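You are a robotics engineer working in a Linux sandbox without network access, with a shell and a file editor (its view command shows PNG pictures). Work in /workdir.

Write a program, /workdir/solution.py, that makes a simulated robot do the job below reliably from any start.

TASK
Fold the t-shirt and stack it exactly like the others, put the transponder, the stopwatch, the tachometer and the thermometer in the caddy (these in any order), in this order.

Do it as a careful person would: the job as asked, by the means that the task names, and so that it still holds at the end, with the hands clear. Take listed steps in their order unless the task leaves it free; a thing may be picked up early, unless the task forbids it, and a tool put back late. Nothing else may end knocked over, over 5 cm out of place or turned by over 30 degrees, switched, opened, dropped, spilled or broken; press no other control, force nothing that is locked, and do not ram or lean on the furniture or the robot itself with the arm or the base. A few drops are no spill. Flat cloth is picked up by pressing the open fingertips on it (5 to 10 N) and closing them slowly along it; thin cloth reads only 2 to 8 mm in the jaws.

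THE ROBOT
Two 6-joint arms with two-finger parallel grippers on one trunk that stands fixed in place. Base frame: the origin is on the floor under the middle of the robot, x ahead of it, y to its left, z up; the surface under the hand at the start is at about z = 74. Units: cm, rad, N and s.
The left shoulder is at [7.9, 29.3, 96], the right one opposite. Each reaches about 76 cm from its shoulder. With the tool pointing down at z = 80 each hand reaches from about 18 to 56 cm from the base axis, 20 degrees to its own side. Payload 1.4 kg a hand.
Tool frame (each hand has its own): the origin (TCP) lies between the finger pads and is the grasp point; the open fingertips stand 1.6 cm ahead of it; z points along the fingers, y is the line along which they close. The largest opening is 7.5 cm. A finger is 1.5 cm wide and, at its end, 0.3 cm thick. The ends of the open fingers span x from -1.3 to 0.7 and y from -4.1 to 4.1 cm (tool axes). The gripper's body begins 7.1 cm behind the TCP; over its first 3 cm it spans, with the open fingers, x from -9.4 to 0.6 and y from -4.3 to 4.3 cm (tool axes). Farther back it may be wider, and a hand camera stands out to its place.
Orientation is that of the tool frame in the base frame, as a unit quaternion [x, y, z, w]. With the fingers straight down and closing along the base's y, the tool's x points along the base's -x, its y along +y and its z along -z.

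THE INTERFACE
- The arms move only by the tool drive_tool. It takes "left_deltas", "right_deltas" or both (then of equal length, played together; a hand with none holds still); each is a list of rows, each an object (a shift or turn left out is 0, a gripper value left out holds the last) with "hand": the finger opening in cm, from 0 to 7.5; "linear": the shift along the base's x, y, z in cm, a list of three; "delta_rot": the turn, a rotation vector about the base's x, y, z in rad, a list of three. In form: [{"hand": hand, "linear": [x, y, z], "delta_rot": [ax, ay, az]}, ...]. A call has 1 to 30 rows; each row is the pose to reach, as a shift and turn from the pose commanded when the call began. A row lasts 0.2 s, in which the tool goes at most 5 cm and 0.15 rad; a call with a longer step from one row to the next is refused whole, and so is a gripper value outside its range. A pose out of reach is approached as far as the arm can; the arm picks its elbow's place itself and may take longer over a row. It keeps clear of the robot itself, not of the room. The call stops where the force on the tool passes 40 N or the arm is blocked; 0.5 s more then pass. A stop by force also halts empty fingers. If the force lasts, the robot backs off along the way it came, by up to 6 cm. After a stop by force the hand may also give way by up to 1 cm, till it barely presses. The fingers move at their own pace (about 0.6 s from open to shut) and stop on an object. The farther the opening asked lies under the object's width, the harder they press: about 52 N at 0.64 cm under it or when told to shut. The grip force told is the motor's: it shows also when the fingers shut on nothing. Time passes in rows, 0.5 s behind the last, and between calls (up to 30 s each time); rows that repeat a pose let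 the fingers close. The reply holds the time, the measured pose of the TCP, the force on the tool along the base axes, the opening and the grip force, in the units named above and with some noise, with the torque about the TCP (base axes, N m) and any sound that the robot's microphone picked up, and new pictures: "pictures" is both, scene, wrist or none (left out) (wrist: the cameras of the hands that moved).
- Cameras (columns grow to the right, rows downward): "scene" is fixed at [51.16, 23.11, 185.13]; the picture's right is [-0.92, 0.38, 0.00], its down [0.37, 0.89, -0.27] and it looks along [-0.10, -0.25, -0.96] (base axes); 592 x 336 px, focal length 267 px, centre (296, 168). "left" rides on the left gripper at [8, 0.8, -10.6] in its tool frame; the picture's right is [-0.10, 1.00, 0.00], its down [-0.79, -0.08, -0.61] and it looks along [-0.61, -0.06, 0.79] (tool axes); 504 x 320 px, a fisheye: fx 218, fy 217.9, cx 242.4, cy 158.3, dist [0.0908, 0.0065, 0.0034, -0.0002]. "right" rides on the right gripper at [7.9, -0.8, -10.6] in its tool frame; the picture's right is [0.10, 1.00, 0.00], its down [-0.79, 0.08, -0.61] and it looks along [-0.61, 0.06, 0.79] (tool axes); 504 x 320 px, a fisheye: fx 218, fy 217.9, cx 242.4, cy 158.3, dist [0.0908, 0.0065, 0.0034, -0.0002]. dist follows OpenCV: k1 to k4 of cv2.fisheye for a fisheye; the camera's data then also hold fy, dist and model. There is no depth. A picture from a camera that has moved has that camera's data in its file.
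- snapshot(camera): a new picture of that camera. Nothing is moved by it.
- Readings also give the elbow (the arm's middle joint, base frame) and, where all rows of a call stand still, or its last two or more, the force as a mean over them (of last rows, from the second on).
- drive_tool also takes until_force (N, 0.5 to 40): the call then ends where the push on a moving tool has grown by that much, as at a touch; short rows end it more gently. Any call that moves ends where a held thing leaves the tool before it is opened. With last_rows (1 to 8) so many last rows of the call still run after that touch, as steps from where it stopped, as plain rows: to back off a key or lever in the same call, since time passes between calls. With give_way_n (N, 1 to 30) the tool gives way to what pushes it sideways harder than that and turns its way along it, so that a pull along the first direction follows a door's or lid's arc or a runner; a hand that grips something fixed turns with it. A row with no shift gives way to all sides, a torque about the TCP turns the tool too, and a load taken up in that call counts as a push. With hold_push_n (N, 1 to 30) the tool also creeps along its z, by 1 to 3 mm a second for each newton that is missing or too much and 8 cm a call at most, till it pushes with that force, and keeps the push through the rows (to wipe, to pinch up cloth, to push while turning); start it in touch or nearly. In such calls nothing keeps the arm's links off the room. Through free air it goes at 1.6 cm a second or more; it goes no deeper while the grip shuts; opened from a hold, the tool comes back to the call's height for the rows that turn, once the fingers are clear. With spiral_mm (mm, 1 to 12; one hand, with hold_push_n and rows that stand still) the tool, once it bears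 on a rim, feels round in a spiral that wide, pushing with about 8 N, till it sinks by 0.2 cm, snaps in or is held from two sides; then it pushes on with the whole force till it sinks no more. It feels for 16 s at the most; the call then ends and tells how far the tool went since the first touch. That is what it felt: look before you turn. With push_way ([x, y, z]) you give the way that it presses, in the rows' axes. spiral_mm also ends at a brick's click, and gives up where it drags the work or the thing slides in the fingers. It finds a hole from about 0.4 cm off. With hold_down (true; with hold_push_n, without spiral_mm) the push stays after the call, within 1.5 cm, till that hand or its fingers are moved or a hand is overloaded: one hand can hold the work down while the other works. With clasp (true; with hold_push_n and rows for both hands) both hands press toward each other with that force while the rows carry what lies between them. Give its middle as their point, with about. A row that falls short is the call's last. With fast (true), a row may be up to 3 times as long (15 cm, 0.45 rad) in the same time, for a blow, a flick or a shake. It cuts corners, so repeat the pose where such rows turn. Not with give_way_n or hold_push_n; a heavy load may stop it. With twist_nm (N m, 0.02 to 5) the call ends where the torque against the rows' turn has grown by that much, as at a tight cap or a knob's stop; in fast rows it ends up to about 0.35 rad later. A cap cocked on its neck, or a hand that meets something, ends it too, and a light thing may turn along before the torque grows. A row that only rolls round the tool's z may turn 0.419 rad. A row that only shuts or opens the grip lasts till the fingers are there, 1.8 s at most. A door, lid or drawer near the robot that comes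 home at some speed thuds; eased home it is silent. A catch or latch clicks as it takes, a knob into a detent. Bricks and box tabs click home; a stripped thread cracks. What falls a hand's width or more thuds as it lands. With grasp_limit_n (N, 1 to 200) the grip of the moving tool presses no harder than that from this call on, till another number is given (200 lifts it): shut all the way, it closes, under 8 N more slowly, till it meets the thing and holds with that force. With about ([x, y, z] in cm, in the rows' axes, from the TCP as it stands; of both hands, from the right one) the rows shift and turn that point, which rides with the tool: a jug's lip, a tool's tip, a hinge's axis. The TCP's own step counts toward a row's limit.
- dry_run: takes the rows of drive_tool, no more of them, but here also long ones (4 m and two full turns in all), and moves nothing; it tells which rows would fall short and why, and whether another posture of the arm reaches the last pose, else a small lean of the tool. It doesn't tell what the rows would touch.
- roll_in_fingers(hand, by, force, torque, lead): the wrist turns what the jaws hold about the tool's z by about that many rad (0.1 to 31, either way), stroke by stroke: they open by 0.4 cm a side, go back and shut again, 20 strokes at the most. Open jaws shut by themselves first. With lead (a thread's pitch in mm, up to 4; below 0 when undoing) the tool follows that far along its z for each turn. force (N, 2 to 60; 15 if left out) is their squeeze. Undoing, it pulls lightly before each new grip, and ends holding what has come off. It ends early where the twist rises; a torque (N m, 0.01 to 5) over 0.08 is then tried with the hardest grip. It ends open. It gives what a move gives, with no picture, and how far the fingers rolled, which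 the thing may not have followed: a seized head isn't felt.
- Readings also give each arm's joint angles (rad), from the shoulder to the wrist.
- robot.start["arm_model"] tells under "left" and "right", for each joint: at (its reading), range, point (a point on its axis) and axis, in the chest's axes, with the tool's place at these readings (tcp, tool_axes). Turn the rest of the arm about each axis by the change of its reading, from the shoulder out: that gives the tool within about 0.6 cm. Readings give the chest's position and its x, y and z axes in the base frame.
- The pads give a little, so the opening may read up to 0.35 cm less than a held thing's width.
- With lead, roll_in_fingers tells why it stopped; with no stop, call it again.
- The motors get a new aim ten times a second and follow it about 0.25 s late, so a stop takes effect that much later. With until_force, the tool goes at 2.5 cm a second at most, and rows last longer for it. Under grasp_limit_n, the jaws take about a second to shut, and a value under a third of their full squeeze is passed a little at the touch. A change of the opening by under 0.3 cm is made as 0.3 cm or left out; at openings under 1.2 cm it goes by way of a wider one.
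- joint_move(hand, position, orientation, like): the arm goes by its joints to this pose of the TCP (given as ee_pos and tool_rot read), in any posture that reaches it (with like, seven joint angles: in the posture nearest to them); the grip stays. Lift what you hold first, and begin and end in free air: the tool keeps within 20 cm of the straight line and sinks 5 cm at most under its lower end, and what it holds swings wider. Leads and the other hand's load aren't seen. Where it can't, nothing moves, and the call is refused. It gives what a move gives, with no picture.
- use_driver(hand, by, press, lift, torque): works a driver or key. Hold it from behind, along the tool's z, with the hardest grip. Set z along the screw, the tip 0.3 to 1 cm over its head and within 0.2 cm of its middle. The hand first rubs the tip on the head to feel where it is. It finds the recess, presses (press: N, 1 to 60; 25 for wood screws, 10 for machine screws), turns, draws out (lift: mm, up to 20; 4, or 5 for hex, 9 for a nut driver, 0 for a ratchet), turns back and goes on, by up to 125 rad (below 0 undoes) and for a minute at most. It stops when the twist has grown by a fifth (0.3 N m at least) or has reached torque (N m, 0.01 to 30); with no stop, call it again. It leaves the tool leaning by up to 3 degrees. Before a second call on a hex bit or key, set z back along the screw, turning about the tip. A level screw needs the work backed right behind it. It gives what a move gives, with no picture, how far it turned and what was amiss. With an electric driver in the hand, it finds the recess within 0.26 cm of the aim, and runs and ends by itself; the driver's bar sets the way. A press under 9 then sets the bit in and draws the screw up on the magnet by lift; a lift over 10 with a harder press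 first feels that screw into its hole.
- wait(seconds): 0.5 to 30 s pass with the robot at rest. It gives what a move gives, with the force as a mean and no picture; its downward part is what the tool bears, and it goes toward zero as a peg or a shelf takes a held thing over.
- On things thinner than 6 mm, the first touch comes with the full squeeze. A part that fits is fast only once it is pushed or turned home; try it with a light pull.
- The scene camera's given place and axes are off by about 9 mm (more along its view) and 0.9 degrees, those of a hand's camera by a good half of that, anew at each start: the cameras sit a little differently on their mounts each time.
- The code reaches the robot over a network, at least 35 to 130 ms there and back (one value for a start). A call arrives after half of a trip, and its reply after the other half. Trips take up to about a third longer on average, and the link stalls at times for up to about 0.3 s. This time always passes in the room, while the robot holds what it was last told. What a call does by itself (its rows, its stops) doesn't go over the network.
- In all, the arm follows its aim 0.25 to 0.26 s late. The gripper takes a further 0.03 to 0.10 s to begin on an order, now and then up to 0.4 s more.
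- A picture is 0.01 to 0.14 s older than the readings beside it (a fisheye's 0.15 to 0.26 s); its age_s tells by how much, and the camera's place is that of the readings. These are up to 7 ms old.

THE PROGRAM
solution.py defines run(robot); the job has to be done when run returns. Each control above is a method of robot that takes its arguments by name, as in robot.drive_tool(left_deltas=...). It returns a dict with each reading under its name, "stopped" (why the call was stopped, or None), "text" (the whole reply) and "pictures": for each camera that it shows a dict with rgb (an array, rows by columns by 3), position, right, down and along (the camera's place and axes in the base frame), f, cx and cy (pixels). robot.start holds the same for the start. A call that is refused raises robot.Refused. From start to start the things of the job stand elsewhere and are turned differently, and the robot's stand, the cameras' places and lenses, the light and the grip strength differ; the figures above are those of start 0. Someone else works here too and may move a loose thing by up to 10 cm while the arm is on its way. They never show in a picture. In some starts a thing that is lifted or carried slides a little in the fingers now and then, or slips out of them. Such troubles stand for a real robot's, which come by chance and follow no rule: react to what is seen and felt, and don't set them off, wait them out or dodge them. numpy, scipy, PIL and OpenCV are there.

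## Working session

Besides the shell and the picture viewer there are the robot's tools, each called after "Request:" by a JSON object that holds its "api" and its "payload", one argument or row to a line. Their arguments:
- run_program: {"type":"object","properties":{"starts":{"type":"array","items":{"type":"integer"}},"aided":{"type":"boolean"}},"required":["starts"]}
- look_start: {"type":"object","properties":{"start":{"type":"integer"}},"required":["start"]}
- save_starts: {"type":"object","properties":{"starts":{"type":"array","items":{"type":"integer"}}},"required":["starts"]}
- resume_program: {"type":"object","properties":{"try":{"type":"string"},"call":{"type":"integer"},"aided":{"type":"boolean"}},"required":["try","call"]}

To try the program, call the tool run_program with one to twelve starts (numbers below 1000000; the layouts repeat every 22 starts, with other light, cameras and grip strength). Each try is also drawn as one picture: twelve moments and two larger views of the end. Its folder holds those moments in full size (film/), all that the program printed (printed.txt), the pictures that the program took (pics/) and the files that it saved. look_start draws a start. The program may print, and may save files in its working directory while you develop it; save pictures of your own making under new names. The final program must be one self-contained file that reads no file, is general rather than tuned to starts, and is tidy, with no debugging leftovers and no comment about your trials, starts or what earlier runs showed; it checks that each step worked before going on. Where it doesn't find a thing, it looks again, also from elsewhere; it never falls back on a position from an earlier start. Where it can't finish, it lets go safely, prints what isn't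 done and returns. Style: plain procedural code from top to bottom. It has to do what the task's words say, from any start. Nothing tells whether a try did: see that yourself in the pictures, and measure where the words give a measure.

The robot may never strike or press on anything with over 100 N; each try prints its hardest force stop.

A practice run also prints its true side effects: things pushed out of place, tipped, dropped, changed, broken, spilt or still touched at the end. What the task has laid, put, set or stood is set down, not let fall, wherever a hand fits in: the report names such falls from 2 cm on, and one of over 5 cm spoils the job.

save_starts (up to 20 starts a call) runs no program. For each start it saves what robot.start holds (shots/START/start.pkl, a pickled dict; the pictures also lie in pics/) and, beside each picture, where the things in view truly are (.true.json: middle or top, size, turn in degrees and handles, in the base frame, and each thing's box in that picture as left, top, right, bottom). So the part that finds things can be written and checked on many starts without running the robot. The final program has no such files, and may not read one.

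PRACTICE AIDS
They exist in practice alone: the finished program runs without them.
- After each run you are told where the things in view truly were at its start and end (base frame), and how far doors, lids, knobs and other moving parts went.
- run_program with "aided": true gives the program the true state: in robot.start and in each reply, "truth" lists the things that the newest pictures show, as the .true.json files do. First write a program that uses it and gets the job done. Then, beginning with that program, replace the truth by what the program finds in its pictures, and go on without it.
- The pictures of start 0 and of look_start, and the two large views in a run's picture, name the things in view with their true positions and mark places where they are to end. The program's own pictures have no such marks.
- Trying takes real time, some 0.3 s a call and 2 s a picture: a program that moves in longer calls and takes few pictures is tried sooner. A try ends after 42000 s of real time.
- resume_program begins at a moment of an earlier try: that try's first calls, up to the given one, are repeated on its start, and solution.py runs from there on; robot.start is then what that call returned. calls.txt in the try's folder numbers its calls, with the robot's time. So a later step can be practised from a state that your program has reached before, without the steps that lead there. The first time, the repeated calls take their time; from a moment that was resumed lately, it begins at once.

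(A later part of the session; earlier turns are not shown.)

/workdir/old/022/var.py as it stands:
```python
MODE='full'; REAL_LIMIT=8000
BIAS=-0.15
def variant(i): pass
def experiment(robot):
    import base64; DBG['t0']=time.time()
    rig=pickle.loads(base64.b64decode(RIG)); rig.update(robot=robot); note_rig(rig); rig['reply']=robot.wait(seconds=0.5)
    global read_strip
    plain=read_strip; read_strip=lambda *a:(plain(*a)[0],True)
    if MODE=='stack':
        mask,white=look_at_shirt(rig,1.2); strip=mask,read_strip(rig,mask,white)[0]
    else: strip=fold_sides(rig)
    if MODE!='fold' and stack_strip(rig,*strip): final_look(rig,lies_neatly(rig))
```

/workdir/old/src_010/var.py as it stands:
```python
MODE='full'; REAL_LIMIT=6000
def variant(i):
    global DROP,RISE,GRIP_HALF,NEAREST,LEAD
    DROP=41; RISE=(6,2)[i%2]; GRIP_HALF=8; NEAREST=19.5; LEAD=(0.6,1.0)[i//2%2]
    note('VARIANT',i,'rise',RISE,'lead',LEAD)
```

```bash
cd /workdir && ls src && wc -l src/*.py && cat src/var.py && cat build.sh
```

```text
a_arm.py
b_move.py
c_cam.py
d_cal.py
dbg.py
e_shape.py
f_room.py
g_pinch.py
h_spread.py
i_fold.py
k_items.py
var.py
z_run.py
  159 src/a_arm.py
  246 src/b_move.py
  105 src/c_cam.py
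  116 src/d_cal.py
   60 src/dbg.py
  127 src/e_shape.py
  148 src/f_room.py
  123 src/g_pinch.py
  269 src/h_spread.py
  149 src/i_fold.py
  219 src/k_items.py
   12 src/var.py
   23 src/z_run.py
 1756 total
MODE='full'; REAL_LIMIT=9500
BIAS=-0.15
def variant(i): pass
def experiment(robot):
    import base64; DBG['t0']=time.time()
    rig=pickle.loads(base64.b64decode(RIG)); rig.update(robot=robot); rig['lays left']=80; note_rig(rig); rig['reply']=robot.wait(seconds=0.5)
    global read_strip
    plain=read_strip; read_strip=lambda *a:(plain(*a)[0],True)
    if MODE=='stack':
        mask,white=look_at_shirt(rig,1.2); strip=mask,read_strip(rig,mask,white)[0]
    else: strip=fold_sides(rig)
    if MODE!='fold' and stack_strip(rig,*strip): final_look(rig,lies_neatly(rig))
cd /workdir; cat src/[a-k]_*.py src/dbg.py src/var.py src/z_run.py > solution.py; python3 -c "import ast;ast.parse(open('solution.py').read())"
```

```bash
cd /workdir && cat src/h_spread.py
```

```text
# ---------------------------------------------------------------- spreading the shirt

HANG_Z = 135.0
CHEST_X = 43.0
# Where the flat shirt is gripped, an outside point that lies nearest to that place, and the middle of the rim that shows it.
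GRIPS = {"hem corner": [(13.9, 2.0), (21.0, -5.0), HEM_CORNER], "hem fold": [(7.2, 2.8), (7.2, -1.0), HEM_CORNER],
         "sleeve": [(21.0, 36.2), (25.0, 42.5), CUFF_TOP], "shoulder": [(17.0, 38.8), (19.5, 43.0), (3, 45)],
         "yoke": [(11.3, 41.5), (13.4, 46.3), (3, 45)], "shoulder fold": [(7.5, 43.1), (9.0, 47.2), (3, 45)]}


def watch_pose(rig, side):
    return pose_at(side, [33, rig["middle"] + 23 * SIGN[side], 98], -0.7 * SIGN[side], 0.9)


def hanging_length(picture, top):
    """How far the cloth in a hand's picture hangs down below the point top."""
    mask = morph(colour_mask(cv2.blur(balanced(picture), (3, 3)), "cloth"), cv2.MORPH_OPEN, 1)
    eye, forward, lengths = picture["position"], unit((top - picture["position"]) * [1, 1, 0]), [25]
    for patch in patches(mask, 60):
        d = rays(picture, pixels_of(patch))
        points = eye + d * ((top - eye) @ forward / np.maximum(d @ forward, 0.01))[:, None]
        if np.median(np.linalg.norm(points[:, :2] - top[:2], axis=1)) < 11:
            lengths.append(top[2] - points[:, 2].min())
    return min(max(lengths), 54)


def corners_of(rig, mask):
    """Places where the cloth's edge juts out, and how sharply; far ones count more, as they hung free when it was laid."""
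    outline, corners = outline_of(mask), []
    fullness = cv2.filter2D(mask.astype(np.float32), -1, disc(5 / CELL) / disc(5 / CELL).sum())
    score = (0.004 * np.minimum(outline[:, 0], 62) - np.maximum(value_at(fullness, outline), 0.25)
             + 0.01 * np.minimum(np.linalg.norm(outline - PLAN[mask].mean(0), axis=1), 14)
             - 0.1 * np.maximum(4 - table_gaps(rig, outline), 0))
    for point, _ in rig["failed grips"][-6:]:
        score[np.linalg.norm(outline - point[:2], axis=1) < 6] -= 0.15
    for _ in range(6):
        corners.append((outline[score.argmax()], score.max()))
        score[np.linalg.norm(outline - corners[-1][0], axis=1) < 7] -= 1
    return corners


def pick_up_corner(rig, mask):
    """One hand takes a corner of the heap. Gives that hand, or None."""
    for corner, _ in corners_of(rig, mask):
        spot = edge_spot(rig, mask, corner, HEAP)
        plans = {s: plan_pinch(rig, {s: spot}, HEAP) for s in SIDES}
        side = min(SIDES, key=lambda s: plans[s][1])
        if plans[side][1] < 2:
            break
    return side if pinch(rig, {side: spot}, plans[side][0], HEAP) else None


def take_far_end(rig, holder):
    """The holder hangs the shirt up and trails its end over the table, where the other hand takes it.

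    Gives the length of cloth between the hands, or None."""
    taker = OTHER[holder]
    top, away = np.array([47, rig["middle"] + 7 * SIGN[taker], HANG_Z]), np.array([0, SIGN[holder], 0])
    rising = at_height((rig["aim"][holder][0] * 2 + top) / 3, max(rig["aim"][holder][0][2], TABLE + 26))
    drive(rig, stage({holder: pose_at(holder, rising), taker: parked(rig, taker)}),
          stage({holder: pose_at(holder, top), taker: watch_pose(rig, taker)}, {taker: 7}, hold=2))
    if holding(rig) != [holder]:
        return None
    length = hanging_length(take_picture(rig, taker), fingertip(measured(rig, holder)))
    note("LENGTH", round(length, 1), brief())
    end = at_height(top + 30 * away, TABLE + max(length - 19, 8))
    drive(rig, stage({holder: pose_at(holder, at_height(top + away, TABLE + length + 2))}),
          stage({holder: pose_at(holder, end, -0.8 * SIGN[holder])}, step=4))
    mask = shirt_mask(rig, take_picture(rig, "scene"))[0]
    if mask is None or holding(rig) != [holder]:
        return None
    spots = {taker: edge_spot(rig, mask, end - 200 * away, HEAP)}
    return length - 2.5 if pinch(rig, spots, plan_pinch(rig, spots, HEAP)[0], HEAP) else None


def trailing(drop):
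    """How a hand trails so much hanging cloth onto the table: rows of way still to go, height, lean ahead and pace."""
    top = min(drop + 15, 53)
    return np.array([(drop + 13, top, 0, 3), (drop + 10, top - 4, 0, 3.5), (drop + 4.5, drop + 1, 0, 4.4),
                     (drop / 2 + 0.5, drop / 2, 0.2, 4.4), (5, 5.5, 0.45, 4), (0, 2.2, 0.6, 2)])


def doubling(turning):
    """Likewise for a shirt held by a fold line: its low side is trailed so far backward, and its middle laid over that."""
    return np.array([(turning - 31, 38.3, 0, 2.5), (turning - 27, 34.3, 0, 2), (turning - 12, 20.8, 0, 3.3),
                     (turning - 2, 17.5, 0, 3), (turning, 16.8, 0, 0.8), (14.3, 15.3, 0.1, 3), (8, 5, 0.3, 3.3),
                     (0, 2.5, 0.4, 1.8)])


def lay_out(ends, profiles, travel, yaws, final_yaws):
    """The path on which the hands follow their profiles, till the fingertips are at their ends."""
    path = [{} for _ in profiles["left"]]
    for s in SIDES:
        for i, (back, height, lead, _) in enumerate(profiles[s]):
            point = at_height(ends[s], TABLE + height) - back * level(travel)
            point[0] = np.clip(point[0], NEAREST_X, 73.5 - 1.5 * i)
            path[i][s] = held(point, yaws[s] if height > 6 else final_yaws[s], travel, lead)
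    return path


def open_up(rig, holder):
    """From a hold in one hand: takes the shirt by two far ends, pulls it open and lays it down."""
    for last in (False, False, True):
        span = take_far_end(rig, holder)
        if span is None:
            return put_down(rig)
        taker = OTHER[holder]
        lifted = {taker: held([47, rig["middle"] + (span - 25) * SIGN[taker], TABLE + 32], -SIGN[taker]),
                  holder: held([47, rig["middle"] + 21 * SIGN[holder], TABLE + 32], -SIGN[holder])}
        if span > 43 or last:
            break
        glide(rig, [lifted], 4.8)
        let_go(rig, {holder: [0, 6 * SIGN[holder], 0]})
        holder = taker
    yaws = {s: -1.2 * SIGN[s] for s in SIDES}
    paths = [lay_out({s: [27, rig["middle"] + SIGN[s] * width / 2] for s in SIDES}, dict.fromkeys(SIDES, trailing(24)),
                     np.pi, yaws, yaws) for width in (span, min(span, 43))]
    if glide(rig, [lifted] + paths[0][1:4] + paths[1][4:], 4.4):
        return let_go(rig, dict.fromkeys(SIDES, 5 * level(np.pi)))
    return put_down(rig)


def awkwardness(rig, frame):
    """How badly a flat shirt lies with its collar to the left: askew, too near or far, or with no room to be gripped."""
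    fingers = placed(frame, [(-7.2, -2.4), (7.2, -2.4), (-9.3, 48), (9.3, 48), (17.6, -1.7)])
    crowding = np.append(np.maximum(2 - table_gaps(rig, placed(frame, SHIRT_RIM[0][::4])), 0) / 2,
                         np.maximum(3.2 - table_gaps(rig, fingers), 0))
    return (crowding ** 2).sum() + 40 * frame[2] ** 2 + 0.1 * (placed(frame, [0, 36])[0] - CHEST_X) ** 2


def best_place(rig):
    """The frame in which the flat shirt lies best."""
    frames = [np.append([CHEST_X + x, rig["middle"] + y] - placed([0, 0, angle], [0, 36]) * [1, 0.62], angle)
              for x in (0, 2, 4) for y in sorted(np.arange(-6, 6.1, 0.5), key=abs) for angle in 0.06 * np.arange(-4, 5)]
    return min(frames, key=lambda frame: awkwardness(rig, frame))


def choose_lay(rig, lays):
    """The lay that costs least, the arms' strain included, with its twist and the axes for its pinch; or None."""
    best = {"cost": 9}
    for lay in sorted(lays, key=lambda lay: lay["cost"])[:11]:
        spots, ends = lay["spots"], lay["ends"]
        twist = wrapped(angle_of(ends["left"] - ends["right"]) - angle_of(spots["left"][0] - spots["right"][0]))
        crossing = sum(max(-SIGN[s] * bearing(s, spots[s][0]) - 1.15, 0) for s in SIDES)
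        cost = lay["cost"] + 0.1 * twist ** 2 + 20 * max(abs(twist) - 2.1, 0) + 4 * crossing
        if cost < best["cost"]:
            plan, strain = plan_pinch(rig, spots, SHEET, dict.fromkeys(SIDES, twist))
            note("OPTION", lay["name"], lay["over"], round(cost, 2), "twist", round(twist, 2), "travel", round(lay["travel"], 2), "plan", round(strain, 2))
            if strain < 3.5 and cost + 0.6 * strain < best["cost"]:
                best = dict(lay, cost=cost + 0.6 * strain, twist=twist, plan=plan)
    return best if "plan" in best else None


def lay_anew(rig, lay):
    """Hangs up the shirt that is pinched at the lay's two spots, and lays it down. True if it was held to the end."""
    spots, plan, twist, travel = lay["spots"], lay["plan"], lay["twist"], lay["travel"]
    folds, line = lay["name"] == "fold", angle_of(lay["ends"]["left"] - lay["ends"]["right"])
    skew = {s: 0 if folds else (yaw_of(plan[s]) + twist - travel) % np.pi - np.pi / 2 for s in SIDES}
    yaws = {s: yaw_of(plan[s]) + twist - skew[s] for s in SIDES}
    path = lay_out(lay["ends"], lay["profiles"], travel, yaws, {s: yaws[s] + skew[s] * (1 - 2 * lay["over"]) for s in SIDES})
    for wishes, s in itertools.product(path if folds else [], SIDES):
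        wishes[s] = wishes[s][0], turn(0.7 * SIGN[s] * level(line + np.pi / 2)) @ wishes[s][1]
    start, top = (np.mean([points[s][0] for s in SIDES], 0) for points in (spots, path[0]))
    lift = []
    for share, height in ((0.02, 0.15), (0.3, 0.5), (0.75, 0.95)):
        arms = {s: (1 - height) * turn(share * twist * UP) @ (spots[s][0] - start)
                + height * turn((share - 1) * twist * UP) @ (path[0][s][0] - top) for s in SIDES}
        lift.append({s: held(start + [share, share, height] * (top - start) + arms[s],
                             yaw_of(plan[s]) + share * (twist - skew[s])) for s in SIDES})
    if not glide(rig, lift + path, (4, 4.8, 4.8, *lay["profiles"]["left"][:, 3])):
        put_down(rig)
        return False
    note("LANDED", {s: true_tip(rig, s) - path[-1][s][0] for s in spots}, folds and peek(rig))
    let_go(rig, {s: 3 * SIGN[s] * level(line) if folds else 5.5 * level(travel) for s in SIDES})
    return True


def grip_on(rig, mask, frame, name, side):
    """A grip on one side of the shirt: its spot, its place on the flat shirt, and the doubt that the cloth lies cleanly."""
    place, target, centre = np.array(GRIPS[name]) * [side, 1]
    local, misfit = fit_stretch(mask, centre, 10.5, frame)
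    local = local if misfit < 0.24 else frame
    spot = edge_spot(rig, mask, placed(local, target), SHEET)
    off = seen_from(local, spot[0]) - place
    return {"spot": spot, "place": place + np.clip(off, -5, 5), "frame": local,
            "doubt": min(10 * max(misfit - 0.14, 0) + 0.3 * max(np.linalg.norm(off) - 1.5, 0), 4)}


def lay_by(name, cost, grips, goal, mirror, travel, profile):
    """A lay that brings the left and the right hand's grips, pulled taut, to their places in the goal frame."""
    places = [grip["place"] * [mirror, 1] for grip in grips]
    ends, apart = placed(goal, places), np.linalg.norm(grips[0]["spot"][0] - grips[1]["spot"][0])
    length = np.linalg.norm(ends[0] - ends[1])
    span = max(np.clip(apart + 3, length - 3.7, length + 0.3), apart) + 3.3 * (name == "fold")
    return {"name": name, "cost": cost, "travel": travel, "over": mirror < 0, "angle": goal[2],
            "spots": {s: grip["spot"] for s, grip in zip(SIDES, grips)},
            "ends": {s: ends.mean(0) + SIGN[s] * span / 2 * unit(ends[0] - ends[1]) for s in SIDES},
            "profiles": {s: profile(abs(u), v) for s, (u, v) in zip(SIDES, places)}}


def shortfall(a, b):
    """How much nearer two grips lie to each other than on the flat shirt, beyond what a wrinkle explains."""
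    return max(np.linalg.norm(a["place"] - b["place"]) - np.linalg.norm(a["spot"][0] - b["spot"][0]) - 3, 0)


def fold_lay(rig, grips, side):
    """The lay that takes the flat shirt by the fold line on this side, and tucks both sides under."""
    ends, goal = [grips["shoulder fold", side], grips["hem fold", side]], rig["place"]
    astray = sum(abs(side * grips[name, side]["place"][0] - GRIPS[name][0][0]) for name in ("shoulder fold", "hem fold"))
    cost = (0.85 - 0.35 * side + 1.8 * (ends[0]["doubt"] + ends[1]["doubt"]) + 0.8 * shortfall(*ends) + max(astray - 0.8, 0)
            + 0.3 * (grips["hem corner", -side]["doubt"] + grips["shoulder fold", -side]["doubt"])
            + 0.1 * grips["sleeve", side]["doubt"])
    return lay_by("fold", cost, ends, goal, 1, goal[2] + np.pi * (side < 0), lambda u, v: doubling(24 + 0.075 * v))


def side_lay(rig, cost, ends, side):
    """The lay that takes the shirt by both ends of this side, and trails it toward the robot with its collar to the left."""
    return lay_by("side", cost, ends, rig["place"], -side, rig["place"][2] + np.pi, lambda u, v: trailing(16.5 + u))


def lays_by_shape(rig, mask, frame, face_up, done):
    """The ways to lay a shirt whose shape is known; each costs about the number of lays that it leaves to do."""
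    grips = {(name, side): grip_on(rig, mask, frame, name, side) for name in GRIPS for side in (1, -1)}
    neck_doubt, lays = min(grips["shoulder fold", side]["doubt"] for side in (1, -1)), []
    collar_near, collar_far = np.array([66, rig["middle"] + 2, np.pi / 2]), np.array([24, rig["middle"] - 2, -np.pi / 2])
    for side in (1, -1):
        if face_up and value_at(mask, placed(grips["shoulder fold", side]["frame"], [15 * side, 37])):
            lays.append(fold_lay(rig, grips, side))
        ends = [grips["shoulder" if grips["shoulder", side]["doubt"] < 1 else "sleeve", side], grips["hem corner", side]]
        cost = (3 - (face_up == (side < 0)) + 0.1 * ends[0]["doubt"] + min(0.5 * ends[1]["doubt"] ** 2, 2)
                + 0.1 * shortfall(*ends) + 0.35 * neck_doubt
                + (side < 0) * (0.5 * done[-3:].count(("side", False)) + face_up * min(neck_doubt, 1)))
        lays.append(side_lay(rig, cost, ends, side))
        for name, extra, weight in (("yoke", 0, 0.9), ("sleeve", 0.7, 0.3)):
            ends = [grips[name, side], grips[name, -side]]
            cost = 4.2 - (face_up == (side > 0)) + extra + weight * (ends[0]["doubt"] + ends[1]["doubt"])
            lays.append(lay_by("top", cost, ends, collar_near, side, np.pi, lambda u, v: trailing(v)))
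        ends = [grips["hem corner", side], grips["hem corner", -side]]
        cost = (4.4 - (face_up == (side < 0)) + 0.4 * (ends[0]["doubt"] + ends[1]["doubt"]) + 0.2 * shortfall(*ends)
                - np.clip(neck_doubt - 0.8, 0, 1.3))
        lays.append(lay_by("hem", cost, ends, collar_far, -side, np.pi, lambda u, v: trailing(45 - v)))
    # Laid by a diagonal, the shirt shows one sleeve far off, and the hem corner below that is its near end.
    outline, side = outline_of(mask), max((1, -1), key=lambda side: grips["sleeve", side]["spot"][0][0])
    from_neck = np.linalg.norm(outline - placed(frame, NECK), axis=1)
    if np.sin(frame[2]) < -0.5 and grips["hem corner", side]["doubt"] > 3 and neck_doubt < 1 and from_neck.max() > 33:
        tail = {"spot": edge_spot(rig, mask, outline[from_neck.argmax()], SHEET),
                "place": np.array(GRIPS["hem corner"][0]) * [side, 1]}
        lays.append(side_lay(rig, 1.5, [grips["sleeve", side], tail], side))
    for lay in lays:
        names = [name for name, _ in done]
        lay["cost"] += 0.25 * max(names[-7:].count("side") - 2, 0) if lay["name"] == "side" else 0.6 * names[-3:].count(lay["name"])
    note("CLEAN", {name: [round(grips[name, side]["doubt"], 1) for side in (1, -1)] for name in GRIPS})
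    return lays


def lays_by_corners(rig, mask):
    """The ways to lay the half open shirt by two corners that may be the ends of one of its sides."""
    lays = []
    for (a, sharp_a), (b, sharp_b) in itertools.combinations(corners_of(rig, mask), 2):
        spots = dict(zip(SIDES, (edge_spot(rig, mask, point, SHEET) for point in sorted((a, b), key=lambda p: -p[1]))))
        span = np.linalg.norm(spots["left"][0] - spots["right"][0])
        if 24 < span < 42:
            lays.append({"name": "guess", "cost": -1 - 10 * (sharp_a + sharp_b) + 0.08 * abs(span - 34), "spots": spots,
                         "ends": {s: np.array([26, rig["middle"] + SIGN[s] * span / 2]) for s in SIDES},
                         "profiles": dict.fromkeys(SIDES, trailing(34)), "travel": np.pi, "over": False, "angle": None})
    return lays
```

```bash
cd /workdir && cat src/i_fold.py
```

```text
# ---------------------------------------------------------------- folding and stacking the shirt

BANDS = np.arange(5, 42, 6)
CREASE = {"left": 23.1, "right": 23.9}
PILE_EDGES = np.array([12.2, 10.75])
# The way of the fingertips' middle over the pile, and where the top shirt's print is to lie then.
ONTO_PILE = [(12, -0.8, 28), (13, -0.8, 24), (6.5, -0.7, 20.5), (-2.8, -0.4, 10), (-7.6, -0.2, 5.5), (-9.4, -0.1, 2.8)]
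PRINT_ON_PILE, PRINT_LEVEL = np.array([-4.0, 0.0]), PILE_TOP + 2.8


def edges_of(mask, frame):
    """Where the cloth ends to the near and to the far side of the frame's middle line, from the hem to the shoulders."""
    u, v = seen_from(frame, outline_of(mask)).T
    return np.array([[side * np.max(side * u[np.abs(v - band) < 2], initial=0) for band in BANDS] for side in (-1, 1)])


def read_strip(rig, mask, white):
    """The frame of the shirt with its sides folded under, and whether it lies straight, whole and of the right width."""
    local, misfit = fit_stretch(mask, NECK, 8, rig["place"])
    slope, foot = np.polyfit(BANDS, edges_of(mask, rig["place"]).mean(0), 1)
    frame = np.append(placed(rig["place"], [foot, 0]), rig["place"][2] - np.arctan(slope))
    off = seen_from(frame, placed(local, NECK)) - NECK
    frame[:2] = placed(frame, [0, off[1]])
    (u, v), halves = seen_from(frame, outline_of(mask)).T, np.abs(edges_of(mask, frame))
    note("STRIP", halves[0], halves[1], "neck", round(misfit, 2), off, "v", np.percentile(v, [0, 8, 100]), "umax", round(np.abs(u).max(), 1), "white", area_of(white), "axis", round(foot, 1), round(slope, 3))
    return frame, (misfit < 0.32 and abs(off[0]) < 1.7 and np.abs(u).max() < 12.5 and halves.min() > 7 and v.min() < 2
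                   and np.percentile(v, 8) < 3 and 8.6 < halves[:, 3:].mean() < 11.3 and area_of(white) > 46)


def next_lay(rig, mask, white, done, angle, strip=None):
    """The lay that brings the shirt on best, or None if it has to be opened from one corner."""
    frame, score = match_shirt(mask, angle) if strip is None else (strip, 1)
    area, lay = area_of(mask), None
    face_up = area_of(white & (np.linalg.norm(PLAN - placed(frame, PRINT_MIDDLE), axis=2) < 9)) > 8
    note_match(frame, score, mask, white, face_up)
    if (area > 1280 or area > 950 and (score > 0.58 or angle is not None)
            or area > 650 and (score == 1 or fit_stretch(mask, NECK, 12)[1] < NECK_SEEN)):
        lay = choose_lay(rig, lays_by_shape(rig, mask, frame, face_up, done))
    if not lay and area > 650 and done[-1][0] != "guess":
        lay = choose_lay(rig, lays_by_corners(rig, mask))
    return lay


def fold_sides(rig):
    """Spreads the shirt, and lays it face up with its sides folded under. Gives the mask and the frame of that strip."""
    done, angle, folded = [("open", False)], None, False
    while rig["lays left"]:
        rig["lays left"] -= 1
        mask, white = look_at_shirt(rig, 1.2 if folded else 0.5)
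        strip, neat = read_strip(rig, mask, white) if folded else (None, False)
        if neat:
            return mask, strip
        lay = next_lay(rig, mask, white, done, angle, strip)
        done.append((lay["name"], lay["over"]) if lay else done[0])
        if lay: note("RELAY", lay["name"], lay["ends"], round(lay["travel"], 1), lay["over"])
        if lay and pinch(rig, lay["spots"], lay["plan"], SHEET):
            angle, folded = (lay["angle"], lay["name"] == "fold") if lay_anew(rig, lay) else (None, False)
        elif not lay and (holder := pick_up_corner(rig, mask)):
            open_up(rig, holder)
            angle, folded = None, False
    raise GivenUp("the shirt could not be spread and folded")


def pinch_middle(rig, mask, frame):
    """Pinches up a ridge across the strip at both its edges; the right hand goes first and leans aside for the left."""
    spots = {s: (at_height(placed(frame, [edge + SIGN[s] * LAYERS["bite"], CREASE[s]]), TOUCH_LEVEL), frame[2] + np.pi / 2)
             for s, edge in zip(SIDES, edges_of(mask, frame)[:, 3])}
    poses = {s: arranged(rig, {s: (spots[s][0], tool_axes(frame[2], 0.45 * (s == "left")))}, even=7, square=2)[0][s]
             for s in SIDES}
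    aside = arranged(dict(rig, aim=poses), {"right": (spots["right"][0] + 2 * UP, poses["right"][1])}, caution=0.5)[0]
    plan = {s: poses[s][1] for s in SIDES}
    return (pinch(rig, {"right": spots["right"]}, plan, LAYERS) and peek(rig)
            and drive(rig, stage({"right": aimed(rig, "right", aside["right"])}))
            and pinch(rig, {"left": spots["left"]}, plan, LAYERS))


def stack_strip(rig, mask, frame):
    """Lifts the strip at its middle, so that it hangs in two, and trails it onto the pile, collar up. True if it did."""
    def both(middle, z, share):
        return {s: (at_height(placed([*middle, frame[2] + share * twist], [-SIGN[s] * span / 2, 0]), z),
                    tool_axes(frame[2] + share * twist, 0.1 + 0.25 * SIGN[s])) for s in SIDES}

    pile = np.array(rig["boxes"]["pile"])
    twist = wrapped(pile[2] - np.pi / 2 - frame[2])
    if pinch_middle(rig, mask, frame):
        tips = np.array([true_tip(rig, s)[:2] for s in SIDES])
        span, above, beside = np.linalg.norm(tips[0] - tips[1]) + 1.0, tips.mean(0), placed(pile, [10, 14])
        carry = [both(above, TABLE + 10, 0.05), both(above, TABLE + 27, 0.15), both(above, PILE_TOP + 28, 0.35),
                 both((above + beside) / 2, PILE_TOP + 30, 0.65), both(beside, PILE_TOP + 30, 0.95)]
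        lay = [both(np.maximum(placed(pile, place), [NEAREST_X, -np.inf]), PILE_TOP + height, 1)
               for *place, height in ONTO_PILE]
        if glide(rig, carry + lay[:1], (2.5, 3.5, 3, 3.5, 3.5, 2.5)) and peek(rig) and glide(rig, lay[1:], (1.5, 2, 2.5, 2, 1.2)):
            note("LANDED", {s: true_tip(rig, s) - lay[-1][s][0] for s in SIDES}, span, peek(rig))
            let_go(rig, {s: 4.5 * SIGN[s] * level(pile[2] + np.pi / 2) for s in SIDES}, 2.4)
            return True
    put_down(rig)
    return False


def lies_neatly(rig):
    """Whether nothing juts out beyond the pile, and the top shirt shows its print whole and where the others do."""
    pile, pictures, juts = np.array(rig["boxes"]["pile"]), [], []
    for side in (1, -1):
        above = within_reach("right", at_height(placed(pile, [-2.5, 0.8 + side * PILE_EDGES[1]]), PILE_TOP + 16),
                             tool_axes(pile[2], -0.25))
        withdraw(rig, {"left": parked(rig, "left"), "right": aimed(rig, "right", above)}, {"right": 7.5})
        pictures.append(take_picture(rig, "right"))
    overview(rig)
    pictures.append(take_picture(rig, "scene"))
    for picture, way in zip(pictures, np.array([[0, 1], [0, -1], [1, 0]])):
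        cloth = colour_mask(plan_view(picture, PILE_TOP + 1), "cloth") & covered(placed(pile, CORNERS * (PILE_EDGES + 7)))
        for patch in patches(morph(cloth, cv2.MORPH_OPEN, 2))[:1]:
            juts.append((seen_from(pile, outline_of(patch)) @ way).max() - PILE_EDGES @ np.abs(way))
    note("JUTS", np.array(juts))
    for picture in pictures[::-1]:
        outline = find_mark(picture, "print", pile)
        if outline is not None:
            outline = on_level(picture, project(picture, np.insert(outline, 2, TABLE + MARK_HEIGHT["print"], axis=1)), PRINT_LEVEL)
            off = seen_from(pile, hull_centre(outline[:, :2])) - PRINT_ON_PILE
            note("PRINT", off, round(cv2.contourArea(outline[:, :2].astype(np.float32))))
            return max(juts, default=9) < 2.2 and sum(juts[:2]) < 3.2 and abs(off[0]) < 3.3 and abs(off[1]) < 2.7
    return False


def take_off_pile(rig):
    """The right hand lifts the shirt off the pile again, and it is opened on the table. True if it got hold of it."""
    pile = np.array(rig["boxes"]["pile"])
    for place in ([6, -4], [0, 0], [0, 6], [-3, -6], [7, 5]):
        spots = {"right": (at_height(placed(pile, place), PILE_TOP + 0.6), pile[2] + np.pi / 2)}
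        if pinch(rig, spots, plan_pinch(rig, spots, SHEET)[0], SHEET):
            drive(rig, stage({"right": pose_at("right", at_height(placed(pile, [6, 3]), PILE_TOP + 44))}, step=4))
            open_up(rig, "right")
            return True
    return False


def fold_shirt(rig):
    """Folds and stacks the shirt, and begins anew where that has not come out neatly."""
    rig["place"] = best_place(rig)
    note("PLACE", rig["place"].round(2).tolist(), round(awkwardness(rig, rig["place"]), 1))
    for attempts_left in range(7, -1, -1):
        if stack_strip(rig, *fold_sides(rig)):
            neat = lies_neatly(rig)
            final_look(rig, neat)
            if neat:
                return
            if attempts_left and not take_off_pile(rig):
                break
    raise GivenUp("the shirt is not neatly folded on the pile")
```

```bash
cd /workdir && cat src/a_arm.py src/b_move.py
```

```text
import itertools
import re

import numpy as np
import cv2
from scipy import ndimage, optimize, spatial
from scipy.spatial.transform import Rotation

TABLE = 74.0
SIDES = ("left", "right")
SIGN = {"left": 1.0, "right": -1.0}
OTHER = {"left": "right", "right": "left"}
UP = np.array([0.0, 0.0, 1.0])

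# ---------------------------------------------------------------- arm geometry

ARM_BASE = {"left": np.array([6.0, 30.0, 96.0]), "right": np.array([6.0, -30.0, 96.0])}
UPPER_ARM, FOREARM, FOREARM_BEND, WRIST_LINK = 26.4, 25.23, 0.2402, 7.4
TOOL_OFFSET = np.array([4.39, 0.0, 16.64])
JOINT_LOW = np.array([-2.5, -1.53, 0.42, -1.535, -1.53, -2.059])
JOINT_HIGH = np.array([2.5, 2.05, 3.05, 1.535, 1.53, 2.059])
ROLL_LIMIT = 1.96


def unit(v):
    v = np.asarray(v, float)
    return v / max(np.linalg.norm(v), 1e-9)


def turn(vector):
    return cv2.Rodrigues(np.asarray(vector, float))[0]


def arm_chain(side, q):
    """Shoulder, elbow, wrist, wrist centre and TCP, and the tool's axes, for six joint angles."""
    out = np.array([np.cos(q[0]), np.sin(q[0]), 0.0])
    across = np.array([-out[1], out[0], 0.0])
    shoulder = ARM_BASE[side] + 2.0 * out
    elbow = shoulder + UPPER_ARM * (np.sin(q[1]) * out + np.cos(q[1]) * UP)
    bend = q[1] + q[2] - FOREARM_BEND
    wrist = elbow + FOREARM * (np.sin(bend) * out + np.cos(bend) * UP)
    pitch = q[1] + q[2] + q[3]
    link = np.sin(pitch) * out + np.cos(pitch) * UP
    centre = wrist + WRIST_LINK * link
    z = np.cos(q[4]) * link + np.sin(q[4]) * across
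    x, y = np.cos(pitch) * out - np.sin(pitch) * UP, np.cos(q[4]) * across - np.sin(q[4]) * link
    axes = np.array([x, y, z]).T @ turn(q[5] * UP)
    return np.array([shoulder, elbow, wrist, centre, centre + axes @ TOOL_OFFSET]), axes


def joints_for(side, position, axes):
    """Joint angles for a tool pose and their margin to the limits (below 0: out of reach)."""
    centre = position - axes @ TOOL_OFFSET - ARM_BASE[side]
    yaw = np.arctan2(centre[1], centre[0])
    out = np.array([np.cos(yaw), np.sin(yaw), 0.0])
    across = np.array([-out[1], out[0], 0.0])
    z = axes[:, 2]
    pitch = np.arctan2(z @ out, z[2]) % (2 * np.pi)
    r = centre @ out - 2.0 - WRIST_LINK * np.sin(pitch)
    h = centre[2] - WRIST_LINK * np.cos(pitch)
    cosine = (r * r + h * h - UPPER_ARM ** 2 - FOREARM ** 2) / (2 * UPPER_ARM * FOREARM)
    bend = np.arccos(np.clip(cosine, -1, 0.99))
    lean = np.arctan2(r, h) - np.arctan2(FOREARM * np.sin(bend), UPPER_ARM + FOREARM * np.cos(bend))
    x = np.cos(pitch) * out - np.sin(pitch) * UP
    roll = np.arctan2(-axes[:, 1] @ x, axes[:, 0] @ x)
    q = np.array([yaw, lean, bend + FOREARM_BEND - 7 * max(cosine - 0.99, 0), pitch - lean - bend - FOREARM_BEND,
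                  np.arcsin(np.clip(z @ across, -1, 1)), roll])
    return q, min((q - JOINT_LOW).min(), (JOINT_HIGH - q).min())


def tool_axes(yaw=0.0, tilt=0.0, heading=None):
    """Fingers down, turned by yaw about the vertical, then leaned by tilt toward heading."""
    heading = yaw if heading is None else heading
    lean = turn(tilt * np.array([np.sin(heading), -np.cos(heading), 0.0]))
    return lean @ turn(yaw * UP) @ np.diag([-1.0, 1.0, -1.0])


def bearing(side, point):
    return np.arctan2(point[1] - ARM_BASE[side][1], point[0] - ARM_BASE[side][0])


def wrapped(angle):
    return (angle + np.pi) % (2 * np.pi) - np.pi


def level(angle):
    return np.array([np.cos(angle), np.sin(angle), 0.0])


def angle_of(vector):
    return np.arctan2(vector[1], vector[0])


def leaned(side, position, axes, lean):
    """The tool's axes leaned away from the shoulder and rolled into the wrist's range, and their margin."""
    axes = turn(lean * level(bearing(side, position) - np.pi / 2)) @ axes
    q, margin = joints_for(side, position, axes)
    for _ in range(3):
        if abs(q[5]) > ROLL_LIMIT + 0.02:
            axes = axes @ turn((np.sign(q[5]) * ROLL_LIMIT - q[5]) * UP)
            q, margin = joints_for(side, position, axes)
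    return axes, margin


def within_reach(side, position, axes, margin=0.04, most=2.2):
    """The pose, with the fingers leaned only as far as the arm's reach demands."""
    position = np.asarray(position, float)
    for lean in sorted(0.12 * np.arange(-6, most / 0.12), key=abs):
        if leaned(side, position, axes, lean)[1] >= margin:
            for step in np.sign(lean) * np.array([0.06, 0.03, 0.015]) if lean else ():
                if leaned(side, position, axes, lean - step)[1] >= margin:
                    lean -= step
            return position, leaned(side, position, axes, lean)[0]
    return position, axes


def pose_at(side, position, yaw=None, tilt=0.0):
    heading = bearing(side, position)
    return within_reach(side, position, tool_axes(heading if yaw is None else yaw, tilt, heading))


# Balls that cover an arm: link (upper arm, forearm, wrist, hand), place across and along the link, and radius.
BALLS = np.array([(0, 0, 26.6 * t, 5.5) for t in np.linspace(0, 1, 7)]
                 + [(1, 3.3 - 2 * t, 6.8 + 18.6 * t, 4.2) for t in np.linspace(0, 1, 5)]
                 + [(2, 0, 6.3, 4.2), (2, 6.3, 6.6, 3.5), (3, -0.6, -0.2, 1.6), (3, -2, -5.5, 3.9), (3, -5, -8, 4.6),
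                    (3, -4, -13, 3.2), (3, 2.7, -12.9, 1.1), (3, 7.9, -12, 1.9)])
LINKS, RADII = BALLS[:, 0].astype(int), BALLS[:, 3]


def arm_balls(side, pose):
    """Centres of the balls that cover the arm and its hand in this pose."""
    q = joints_for(side, *pose)[0]
    chain = arm_chain(side, q)[0]
    along = np.diff(chain[:4], axis=0) / [[UPPER_ARM], [FOREARM], [WRIST_LINK]]
    across = along @ turn(np.pi / 2 * level(q[0] + np.pi / 2))
    return (np.vstack([chain[:3], pose[0]])[LINKS] + BALLS[:, 1:2] * np.vstack([across, pose[1][:, 0]])[LINKS]
            + BALLS[:, 2:3] * np.vstack([along, pose[1][:, 2]])[LINKS])


def arm_gaps(balls):
    """The distances between the balls of one arm and those of the other, less the doubt about forearms and wrists."""
    radii = RADII + np.array([0, 0.9, 0.4, 0])[LINKS]
    return (spatial.distance.cdist(balls["left"], balls["right"]) - radii[:, None] - radii).ravel()


def box_gaps(boxes, points):
    """Distances of points from upright boxes (x, y, angle, half length, half width, top); below 0 inside."""
    boxes, points = np.array(list(boxes)), np.asarray(points)[:, :, None]
    local = (points[:, 0] - boxes[:, 0] + 1j * (points[:, 1] - boxes[:, 1])) * np.exp(-1j * boxes[:, 2])
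    beyond = np.array([np.abs(local.real) - boxes[:, 3], np.abs(local.imag) - boxes[:, 4], points[:, 2] - boxes[:, 5]])
    return (np.linalg.norm(np.maximum(beyond, 0), axis=0) + np.minimum(beyond.max(0), 0)).min(1)


def room_gaps(boxes, balls):
    """The distances of an arm's balls from the boxes, of the hand from the table, and of its camera from the shoulder."""
    return np.hstack([(box_gaps(boxes, balls) - RADII)[6:], (balls[:, 2] - RADII - TABLE)[-4:],
                      np.linalg.norm(balls[-1] - balls[0]) - 7.5])



# ---------------------------------------------------------------- moving

FINGERTIP = np.array([0.2, 0.0, 1.6])
FULL_REACH, ARM_CLEARANCE, ROOM_CLEARANCE = 77.0, 3.6, 1.5
JOINT_STIFFNESS = np.repeat([8000.0, 1000.0], 3)
EASY_ELBOW = 0.85
TOUCH_LEVEL = TABLE + 0.3


def measured(rig, side):
    reply = rig["reply"]
    return np.array(reply[side + "_ee_pos"], float), Rotation.from_quat(reply[side + "_tool_rot"]).as_matrix()


def tool_at(side, q):
    chain, axes = arm_chain(side, q)
    return chain[-1], axes


def true_tool(side, q, fix):
    """The tool's pose at these readings, with the calibrated errors of the joints and of the arm's place allowed for."""
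    position, axes = tool_at(side, q + fix[:6])
    return position + fix[12:], axes


def true_tip(rig, side):
    return fingertip(true_tool(side, joints_for(side, *measured(rig, side))[0], rig["fixes"][side]))


def aimed(rig, side, pose, force=0.0):
    """What to command so that the soft arm truly takes this pose and bears down there with that force."""
    tip = fingertip(pose) - rig["fixes"][side][12:]
    q = joints_for(side, *tip_pose(tip, within_reach(side, *tip_pose(tip, pose[1]))[1]))[0]
    heights = np.array([fingertip(tool_at(side, q + step))[2] for step in 0.01 * np.eye(7, 6)])
    give = force * (heights[:6] - heights[6]) / 0.01 / JOINT_STIFFNESS
    return tool_at(side, np.clip(q - rig["fixes"][side][:6] - give, JOINT_LOW + 0.02, JOINT_HIGH - 0.02))


def opening(rig, side):
    return rig["reply"][side + "_finger_gap"]


def turn_between(a, b):
    return Rotation.from_matrix(b @ a.T).as_rotvec()


def leg(start, goals, step):
    """Poses that take the hands together along straight lines, at most step cm at a time."""
    ends = {s: (joints_for(s, *start[s])[0], joints_for(s, *goals[s])[0]) for s in goals}
    track = [goals]
    for _ in range(4):
        worst = max(max(np.linalg.norm(b[s][0] - a[s][0]) / step, np.linalg.norm(turn_between(a[s][1], b[s][1])) / 0.145)
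                    for a, b in zip([start] + track, track) for s in goals)
        if worst <= 1 or len(track) > 40:
            break
        count = min(int(np.ceil(len(track) * worst)), 2 * len(track) + 30)
        track = [{s: within_reach(s, (1 - t) * start[s][0] + t * goals[s][0], arm_chain(s, a + t * (b - a))[1], 0.02, 0.7)
                  for s, (a, b) in ends.items()} for t in np.arange(1, count) / count] + [goals]
    return track


def rows_to(rig, start, poses, caution, split=True):
    """The rows of one short step, with the hands leaned aside where they would meet the robot or a joint would end."""
    balls = {s: arm_balls(s, pose) for s, pose in {**rig["aim"], **poses}.items()}
    if arm_gaps(balls).min() < ARM_CLEARANCE + caution - 1 or any(
            joints_for(s, *poses[s])[1] < 0.01 + 0.03 * caution
            or np.linalg.norm(turn_between(start[s][1], poses[s][1])) > 0.5
            or room_gaps([rig["boxes"]["plate"]], balls[s]).min() < 0.5 + caution
            or room_gaps([rig["boxes"]["bound"]], balls[s]).min() < -0.5 for s in poses):
        wishes = {s: (fingertip(poses[s]), poses[s][1]) for s in poses}
        poses = arranged(rig, wishes, start, even=3, caution=caution, leeway=0.3)[0]
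    moves = {s: (poses[s][0] - start[s][0], turn_between(start[s][1], poses[s][1])) for s in poses}
    pace = np.clip(min((box_gaps([rig["boxes"]["bound"]], balls[s]) - RADII).min() for s in poses) / 5, 0.3, 1)
    count = int(max(max(np.linalg.norm(shift) / 4.95, np.linalg.norm(spin) / 0.148)
                    for shift, spin in moves.values()) / pace) + 1
    rows = [start]
    for t in np.arange(1, count + 1) / count:
        row = {s: (start[s][0] + t * shift, turn(t * spin) @ start[s][1]) for s, (shift, spin) in moves.items()}
        rows += rows_to(rig, rows[-1], row, caution, False) if split and count > 1 else [row]
    return rows[1:]


def safe_rows(rig, steps, caution):
    """The rows, as poses and finger openings, that lead from the commanded poses through these steps."""
    rows, last = [(rig["aim"], {})], None
    for poses, hands in steps:
        rows += [(row, hands) for row in ([rows[-1][0]] if poses is last else rows_to(rig, rows[-1][0], poses, caution))]
        last = poses
    return rows[1:]


def as_deltas(rig, rows):
    return {s + "_deltas": [dict({"hand": float(hands[s])} if s in hands else {},
                                 linear=(poses[s][0] - rig["aim"][s][0]).tolist(),
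                                 delta_rot=turn_between(rig["aim"][s][1], poses[s][1]).tolist())
                            for poses, hands in rows] for s in rows[0][0]}


def stage(poses=None, hands=None, step=4.8, hold=0):
    """One part of a motion: poses to go to, finger openings, cm a row, and rows of rest behind it."""
    return poses or {}, hands or {}, step, hold


def drive(rig, *stages, **options):
    """Plays the stages one after the other, going on where the arm merely lags. False if it met or lost something."""
    now = {s: rig["aim"][s] for s in SIDES if any(s in part[0] or s in part[1] for part in stages)}
    steps, caution = [], 0
    for poses, hands, step, hold in stages:
        for goals in leg(now, poses, step) if poses else []:
            now = {**now, **goals}
            steps.append((now, hands))
        steps += [(now, hands)] * (hold + (not poses))
    rows, hitches = safe_rows(rig, steps, caution), 0
    while rows:
        deltas = as_deltas(rig, rows[:30])
        try:
            if caution < 3 and "fall short" in rig["robot"].dry_run(**deltas)["text"]:
                caution += 1.5
                rows = safe_rows(rig, rows, caution)
                continue
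            rig["reply"] = reply = rig["robot"].drive_tool(**deltas, **options)
        except rig["robot"].Refused:
            note("REFUSED !!", traceback.format_exc()[-300:])
            return False
        if not reply["stopped"] and "out of reach" not in reply["text"]:
            rig["aim"].update(rows[:30][-1][0])
            rows = rows[30:]
            continue
        rig["aim"].update({s: measured(rig, s) for s in now})
        rig["aim unsure"], hitches = True, hitches + 1
        last = re.search(r"row (\d+)", reply["text"])
        if not last or hitches > 3 or re.search("on something|force on the tool|left the tool", reply["text"]):
            return False
        rows = safe_rows(rig, rows[int(last[1]) - bool(reply["stopped"]):], caution + 0.7 * hitches)
    return True


def shifted(rig, sides, shift):
    """The commanded poses of these hands, shifted."""
    return {s: within_reach(s, rig["aim"][s][0] + shift, rig["aim"][s][1]) for s in sides}



def tip_pose(point, axes):
    """The pose that puts the fingertips on this point."""
    return np.asarray(point, float) - axes @ FINGERTIP, axes


def fingertip(pose):
    return pose[0] + pose[1] @ FINGERTIP


def failed_before(rig, pose):
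    """How much the grips that have failed at this place count against it, and twice as much against this very pose."""
    return sum(0.7 + 0.7 * (np.linalg.norm(turn_between(axes, pose[1])) < 0.3)
               for position, axes in rig["failed grips"] if np.linalg.norm(position - pose[0]) < 2.5)


def yaw_of(axes):
    return angle_of(axes[:, 1]) - np.pi / 2


def arranged(rig, wishes, seeds=None, even=0.0, square=1.0, caution=0.0, leeway=np.inf):
    """Poses with the fingertips on the wished points, turned as near to the wished axes as reach and room allow.

    even keeps both fingertips at one height, square keeps the way they close, and leeway limits the turn away from the
    seeds. Also gives what the compromise costs."""
    planning = leeway > 1
    if planning:
        seeds = {s: within_reach(s, *tip_pose(wishes[s][0], (seeds or wishes)[s][1])) for s in wishes}
    balls, margin = {s: arm_balls(s, rig["aim"][s]) for s in SIDES}, 0.12 + 0.02 * caution

    def poses_at(x):
        return {s: tip_pose(wishes[s][0], turn(spin) @ seeds[s][1]) for s, spin in zip(wishes, x.reshape(-1, 3))}

    def strain(x):
        parts = [0.15 * x]
        for s, pose in poses_at(x).items():
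            balls[s], off = arm_balls(s, pose), pose[1] - wishes[s][1]
            q = joints_for(s, pose[0] - planning * rig["fixes"][s][12:], pose[1])[0]
            parts += [square * off[:, 1], off[:, 2], 15 * (q - np.clip(q, JOINT_LOW + margin, JOINT_HIGH - margin)),
                      [even * off[2, 1], 2 * planning * max(EASY_ELBOW - q[2], 0)],
                      1.5 * np.maximum(ROOM_CLEARANCE + caution - room_gaps(rig["boxes"].values(), balls[s]), 0)]
        return np.concatenate(parts + [1.5 * np.maximum(ARM_CLEARANCE + caution - arm_gaps(balls), 0)])

    best = optimize.least_squares(strain, np.full(3 * len(wishes), 0.05), bounds=(-leeway, leeway), ftol=0.003,
                                  max_nfev=25)
    return poses_at(best.x), best.cost


def way_through(rig, path, steps):
    """Stages that take the fingertips through wished points and axes, at so many cm a row."""
    poses, stages = rig["aim"], []
    for wishes, step in zip(path, np.broadcast_to(steps, len(path))):
        beyond = {s: max(np.linalg.norm(wishes[s][0] - ARM_BASE[s]) - FULL_REACH, 0) for s in wishes}
        poses = arranged(rig, {s: (point - beyond[s] * unit(point - ARM_BASE[s]), axes)
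                               for s, (point, axes) in wishes.items()}, poses)[0]
        stages.append(stage({s: aimed(rig, s, pose) for s, pose in poses.items()}, step=step))
    return stages


def glide(rig, path, steps=4.0):
    return drive(rig, *way_through(rig, path, steps))


def free_way(rig, goals, hands=None, hold=0):
    """Stages that take empty hands to these poses: together if they keep clear so, else one after the other."""
    def clearance(order):
        now, gaps = dict(rig["aim"]), [ARM_CLEARANCE - 0.7]
        for part in order:
            for row in leg(now, part, 4.8):
                now = {**now, **row}
                gaps.append(arm_gaps({s: arm_balls(s, now[s]) for s in SIDES}).min())
        return min(gaps)

    order = [goals]
    if len(goals) > 1 and clearance(order) < ARM_CLEARANCE - 0.7:
        order = max([order] + [[{s: goals[s]}, {OTHER[s]: goals[OTHER[s]]}] for s in SIDES], key=clearance)
    return [stage(part, hands) for part in order[:-1]] + [stage(order[-1], hands, hold=hold)]



def part_hands(rig):
    """Moves the hands straight up and apart, one after the other."""
    balls = {s: arm_balls(s, measured(rig, s)) for s in SIDES}
    left, right = divmod(arm_gaps(balls).argmin(), len(BALLS))
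    for s in SIDES:
        way = SIGN[s] * unit(balls["left"][left] - balls["right"][right]) + UP
        rig["reply"] = rig["robot"].drive_tool(**{s + "_deltas": [{"linear": (k * way).tolist()} for k in (1, 2, 3, 4)]})
        rig["aim"][s], rig["aim unsure"] = measured(rig, s), True


def withdraw(rig, goals, hands=None):
    """Takes the empty hands up and to poses in free air; after a stop, their readings there tell what is commanded."""
    for _ in range(3):
        low = [s for s in goals if measured(rig, s)[0][2] < TABLE + 9]
        if low:
            drive(rig, stage(shifted(rig, low, 9 * UP), step=2.5))
        if drive(rig, *free_way(rig, goals, hands)):
            if rig.pop("aim unsure", False):
                rig["aim"] = {s: measured(rig, s) for s in SIDES}
            return
        part_hands(rig)
```

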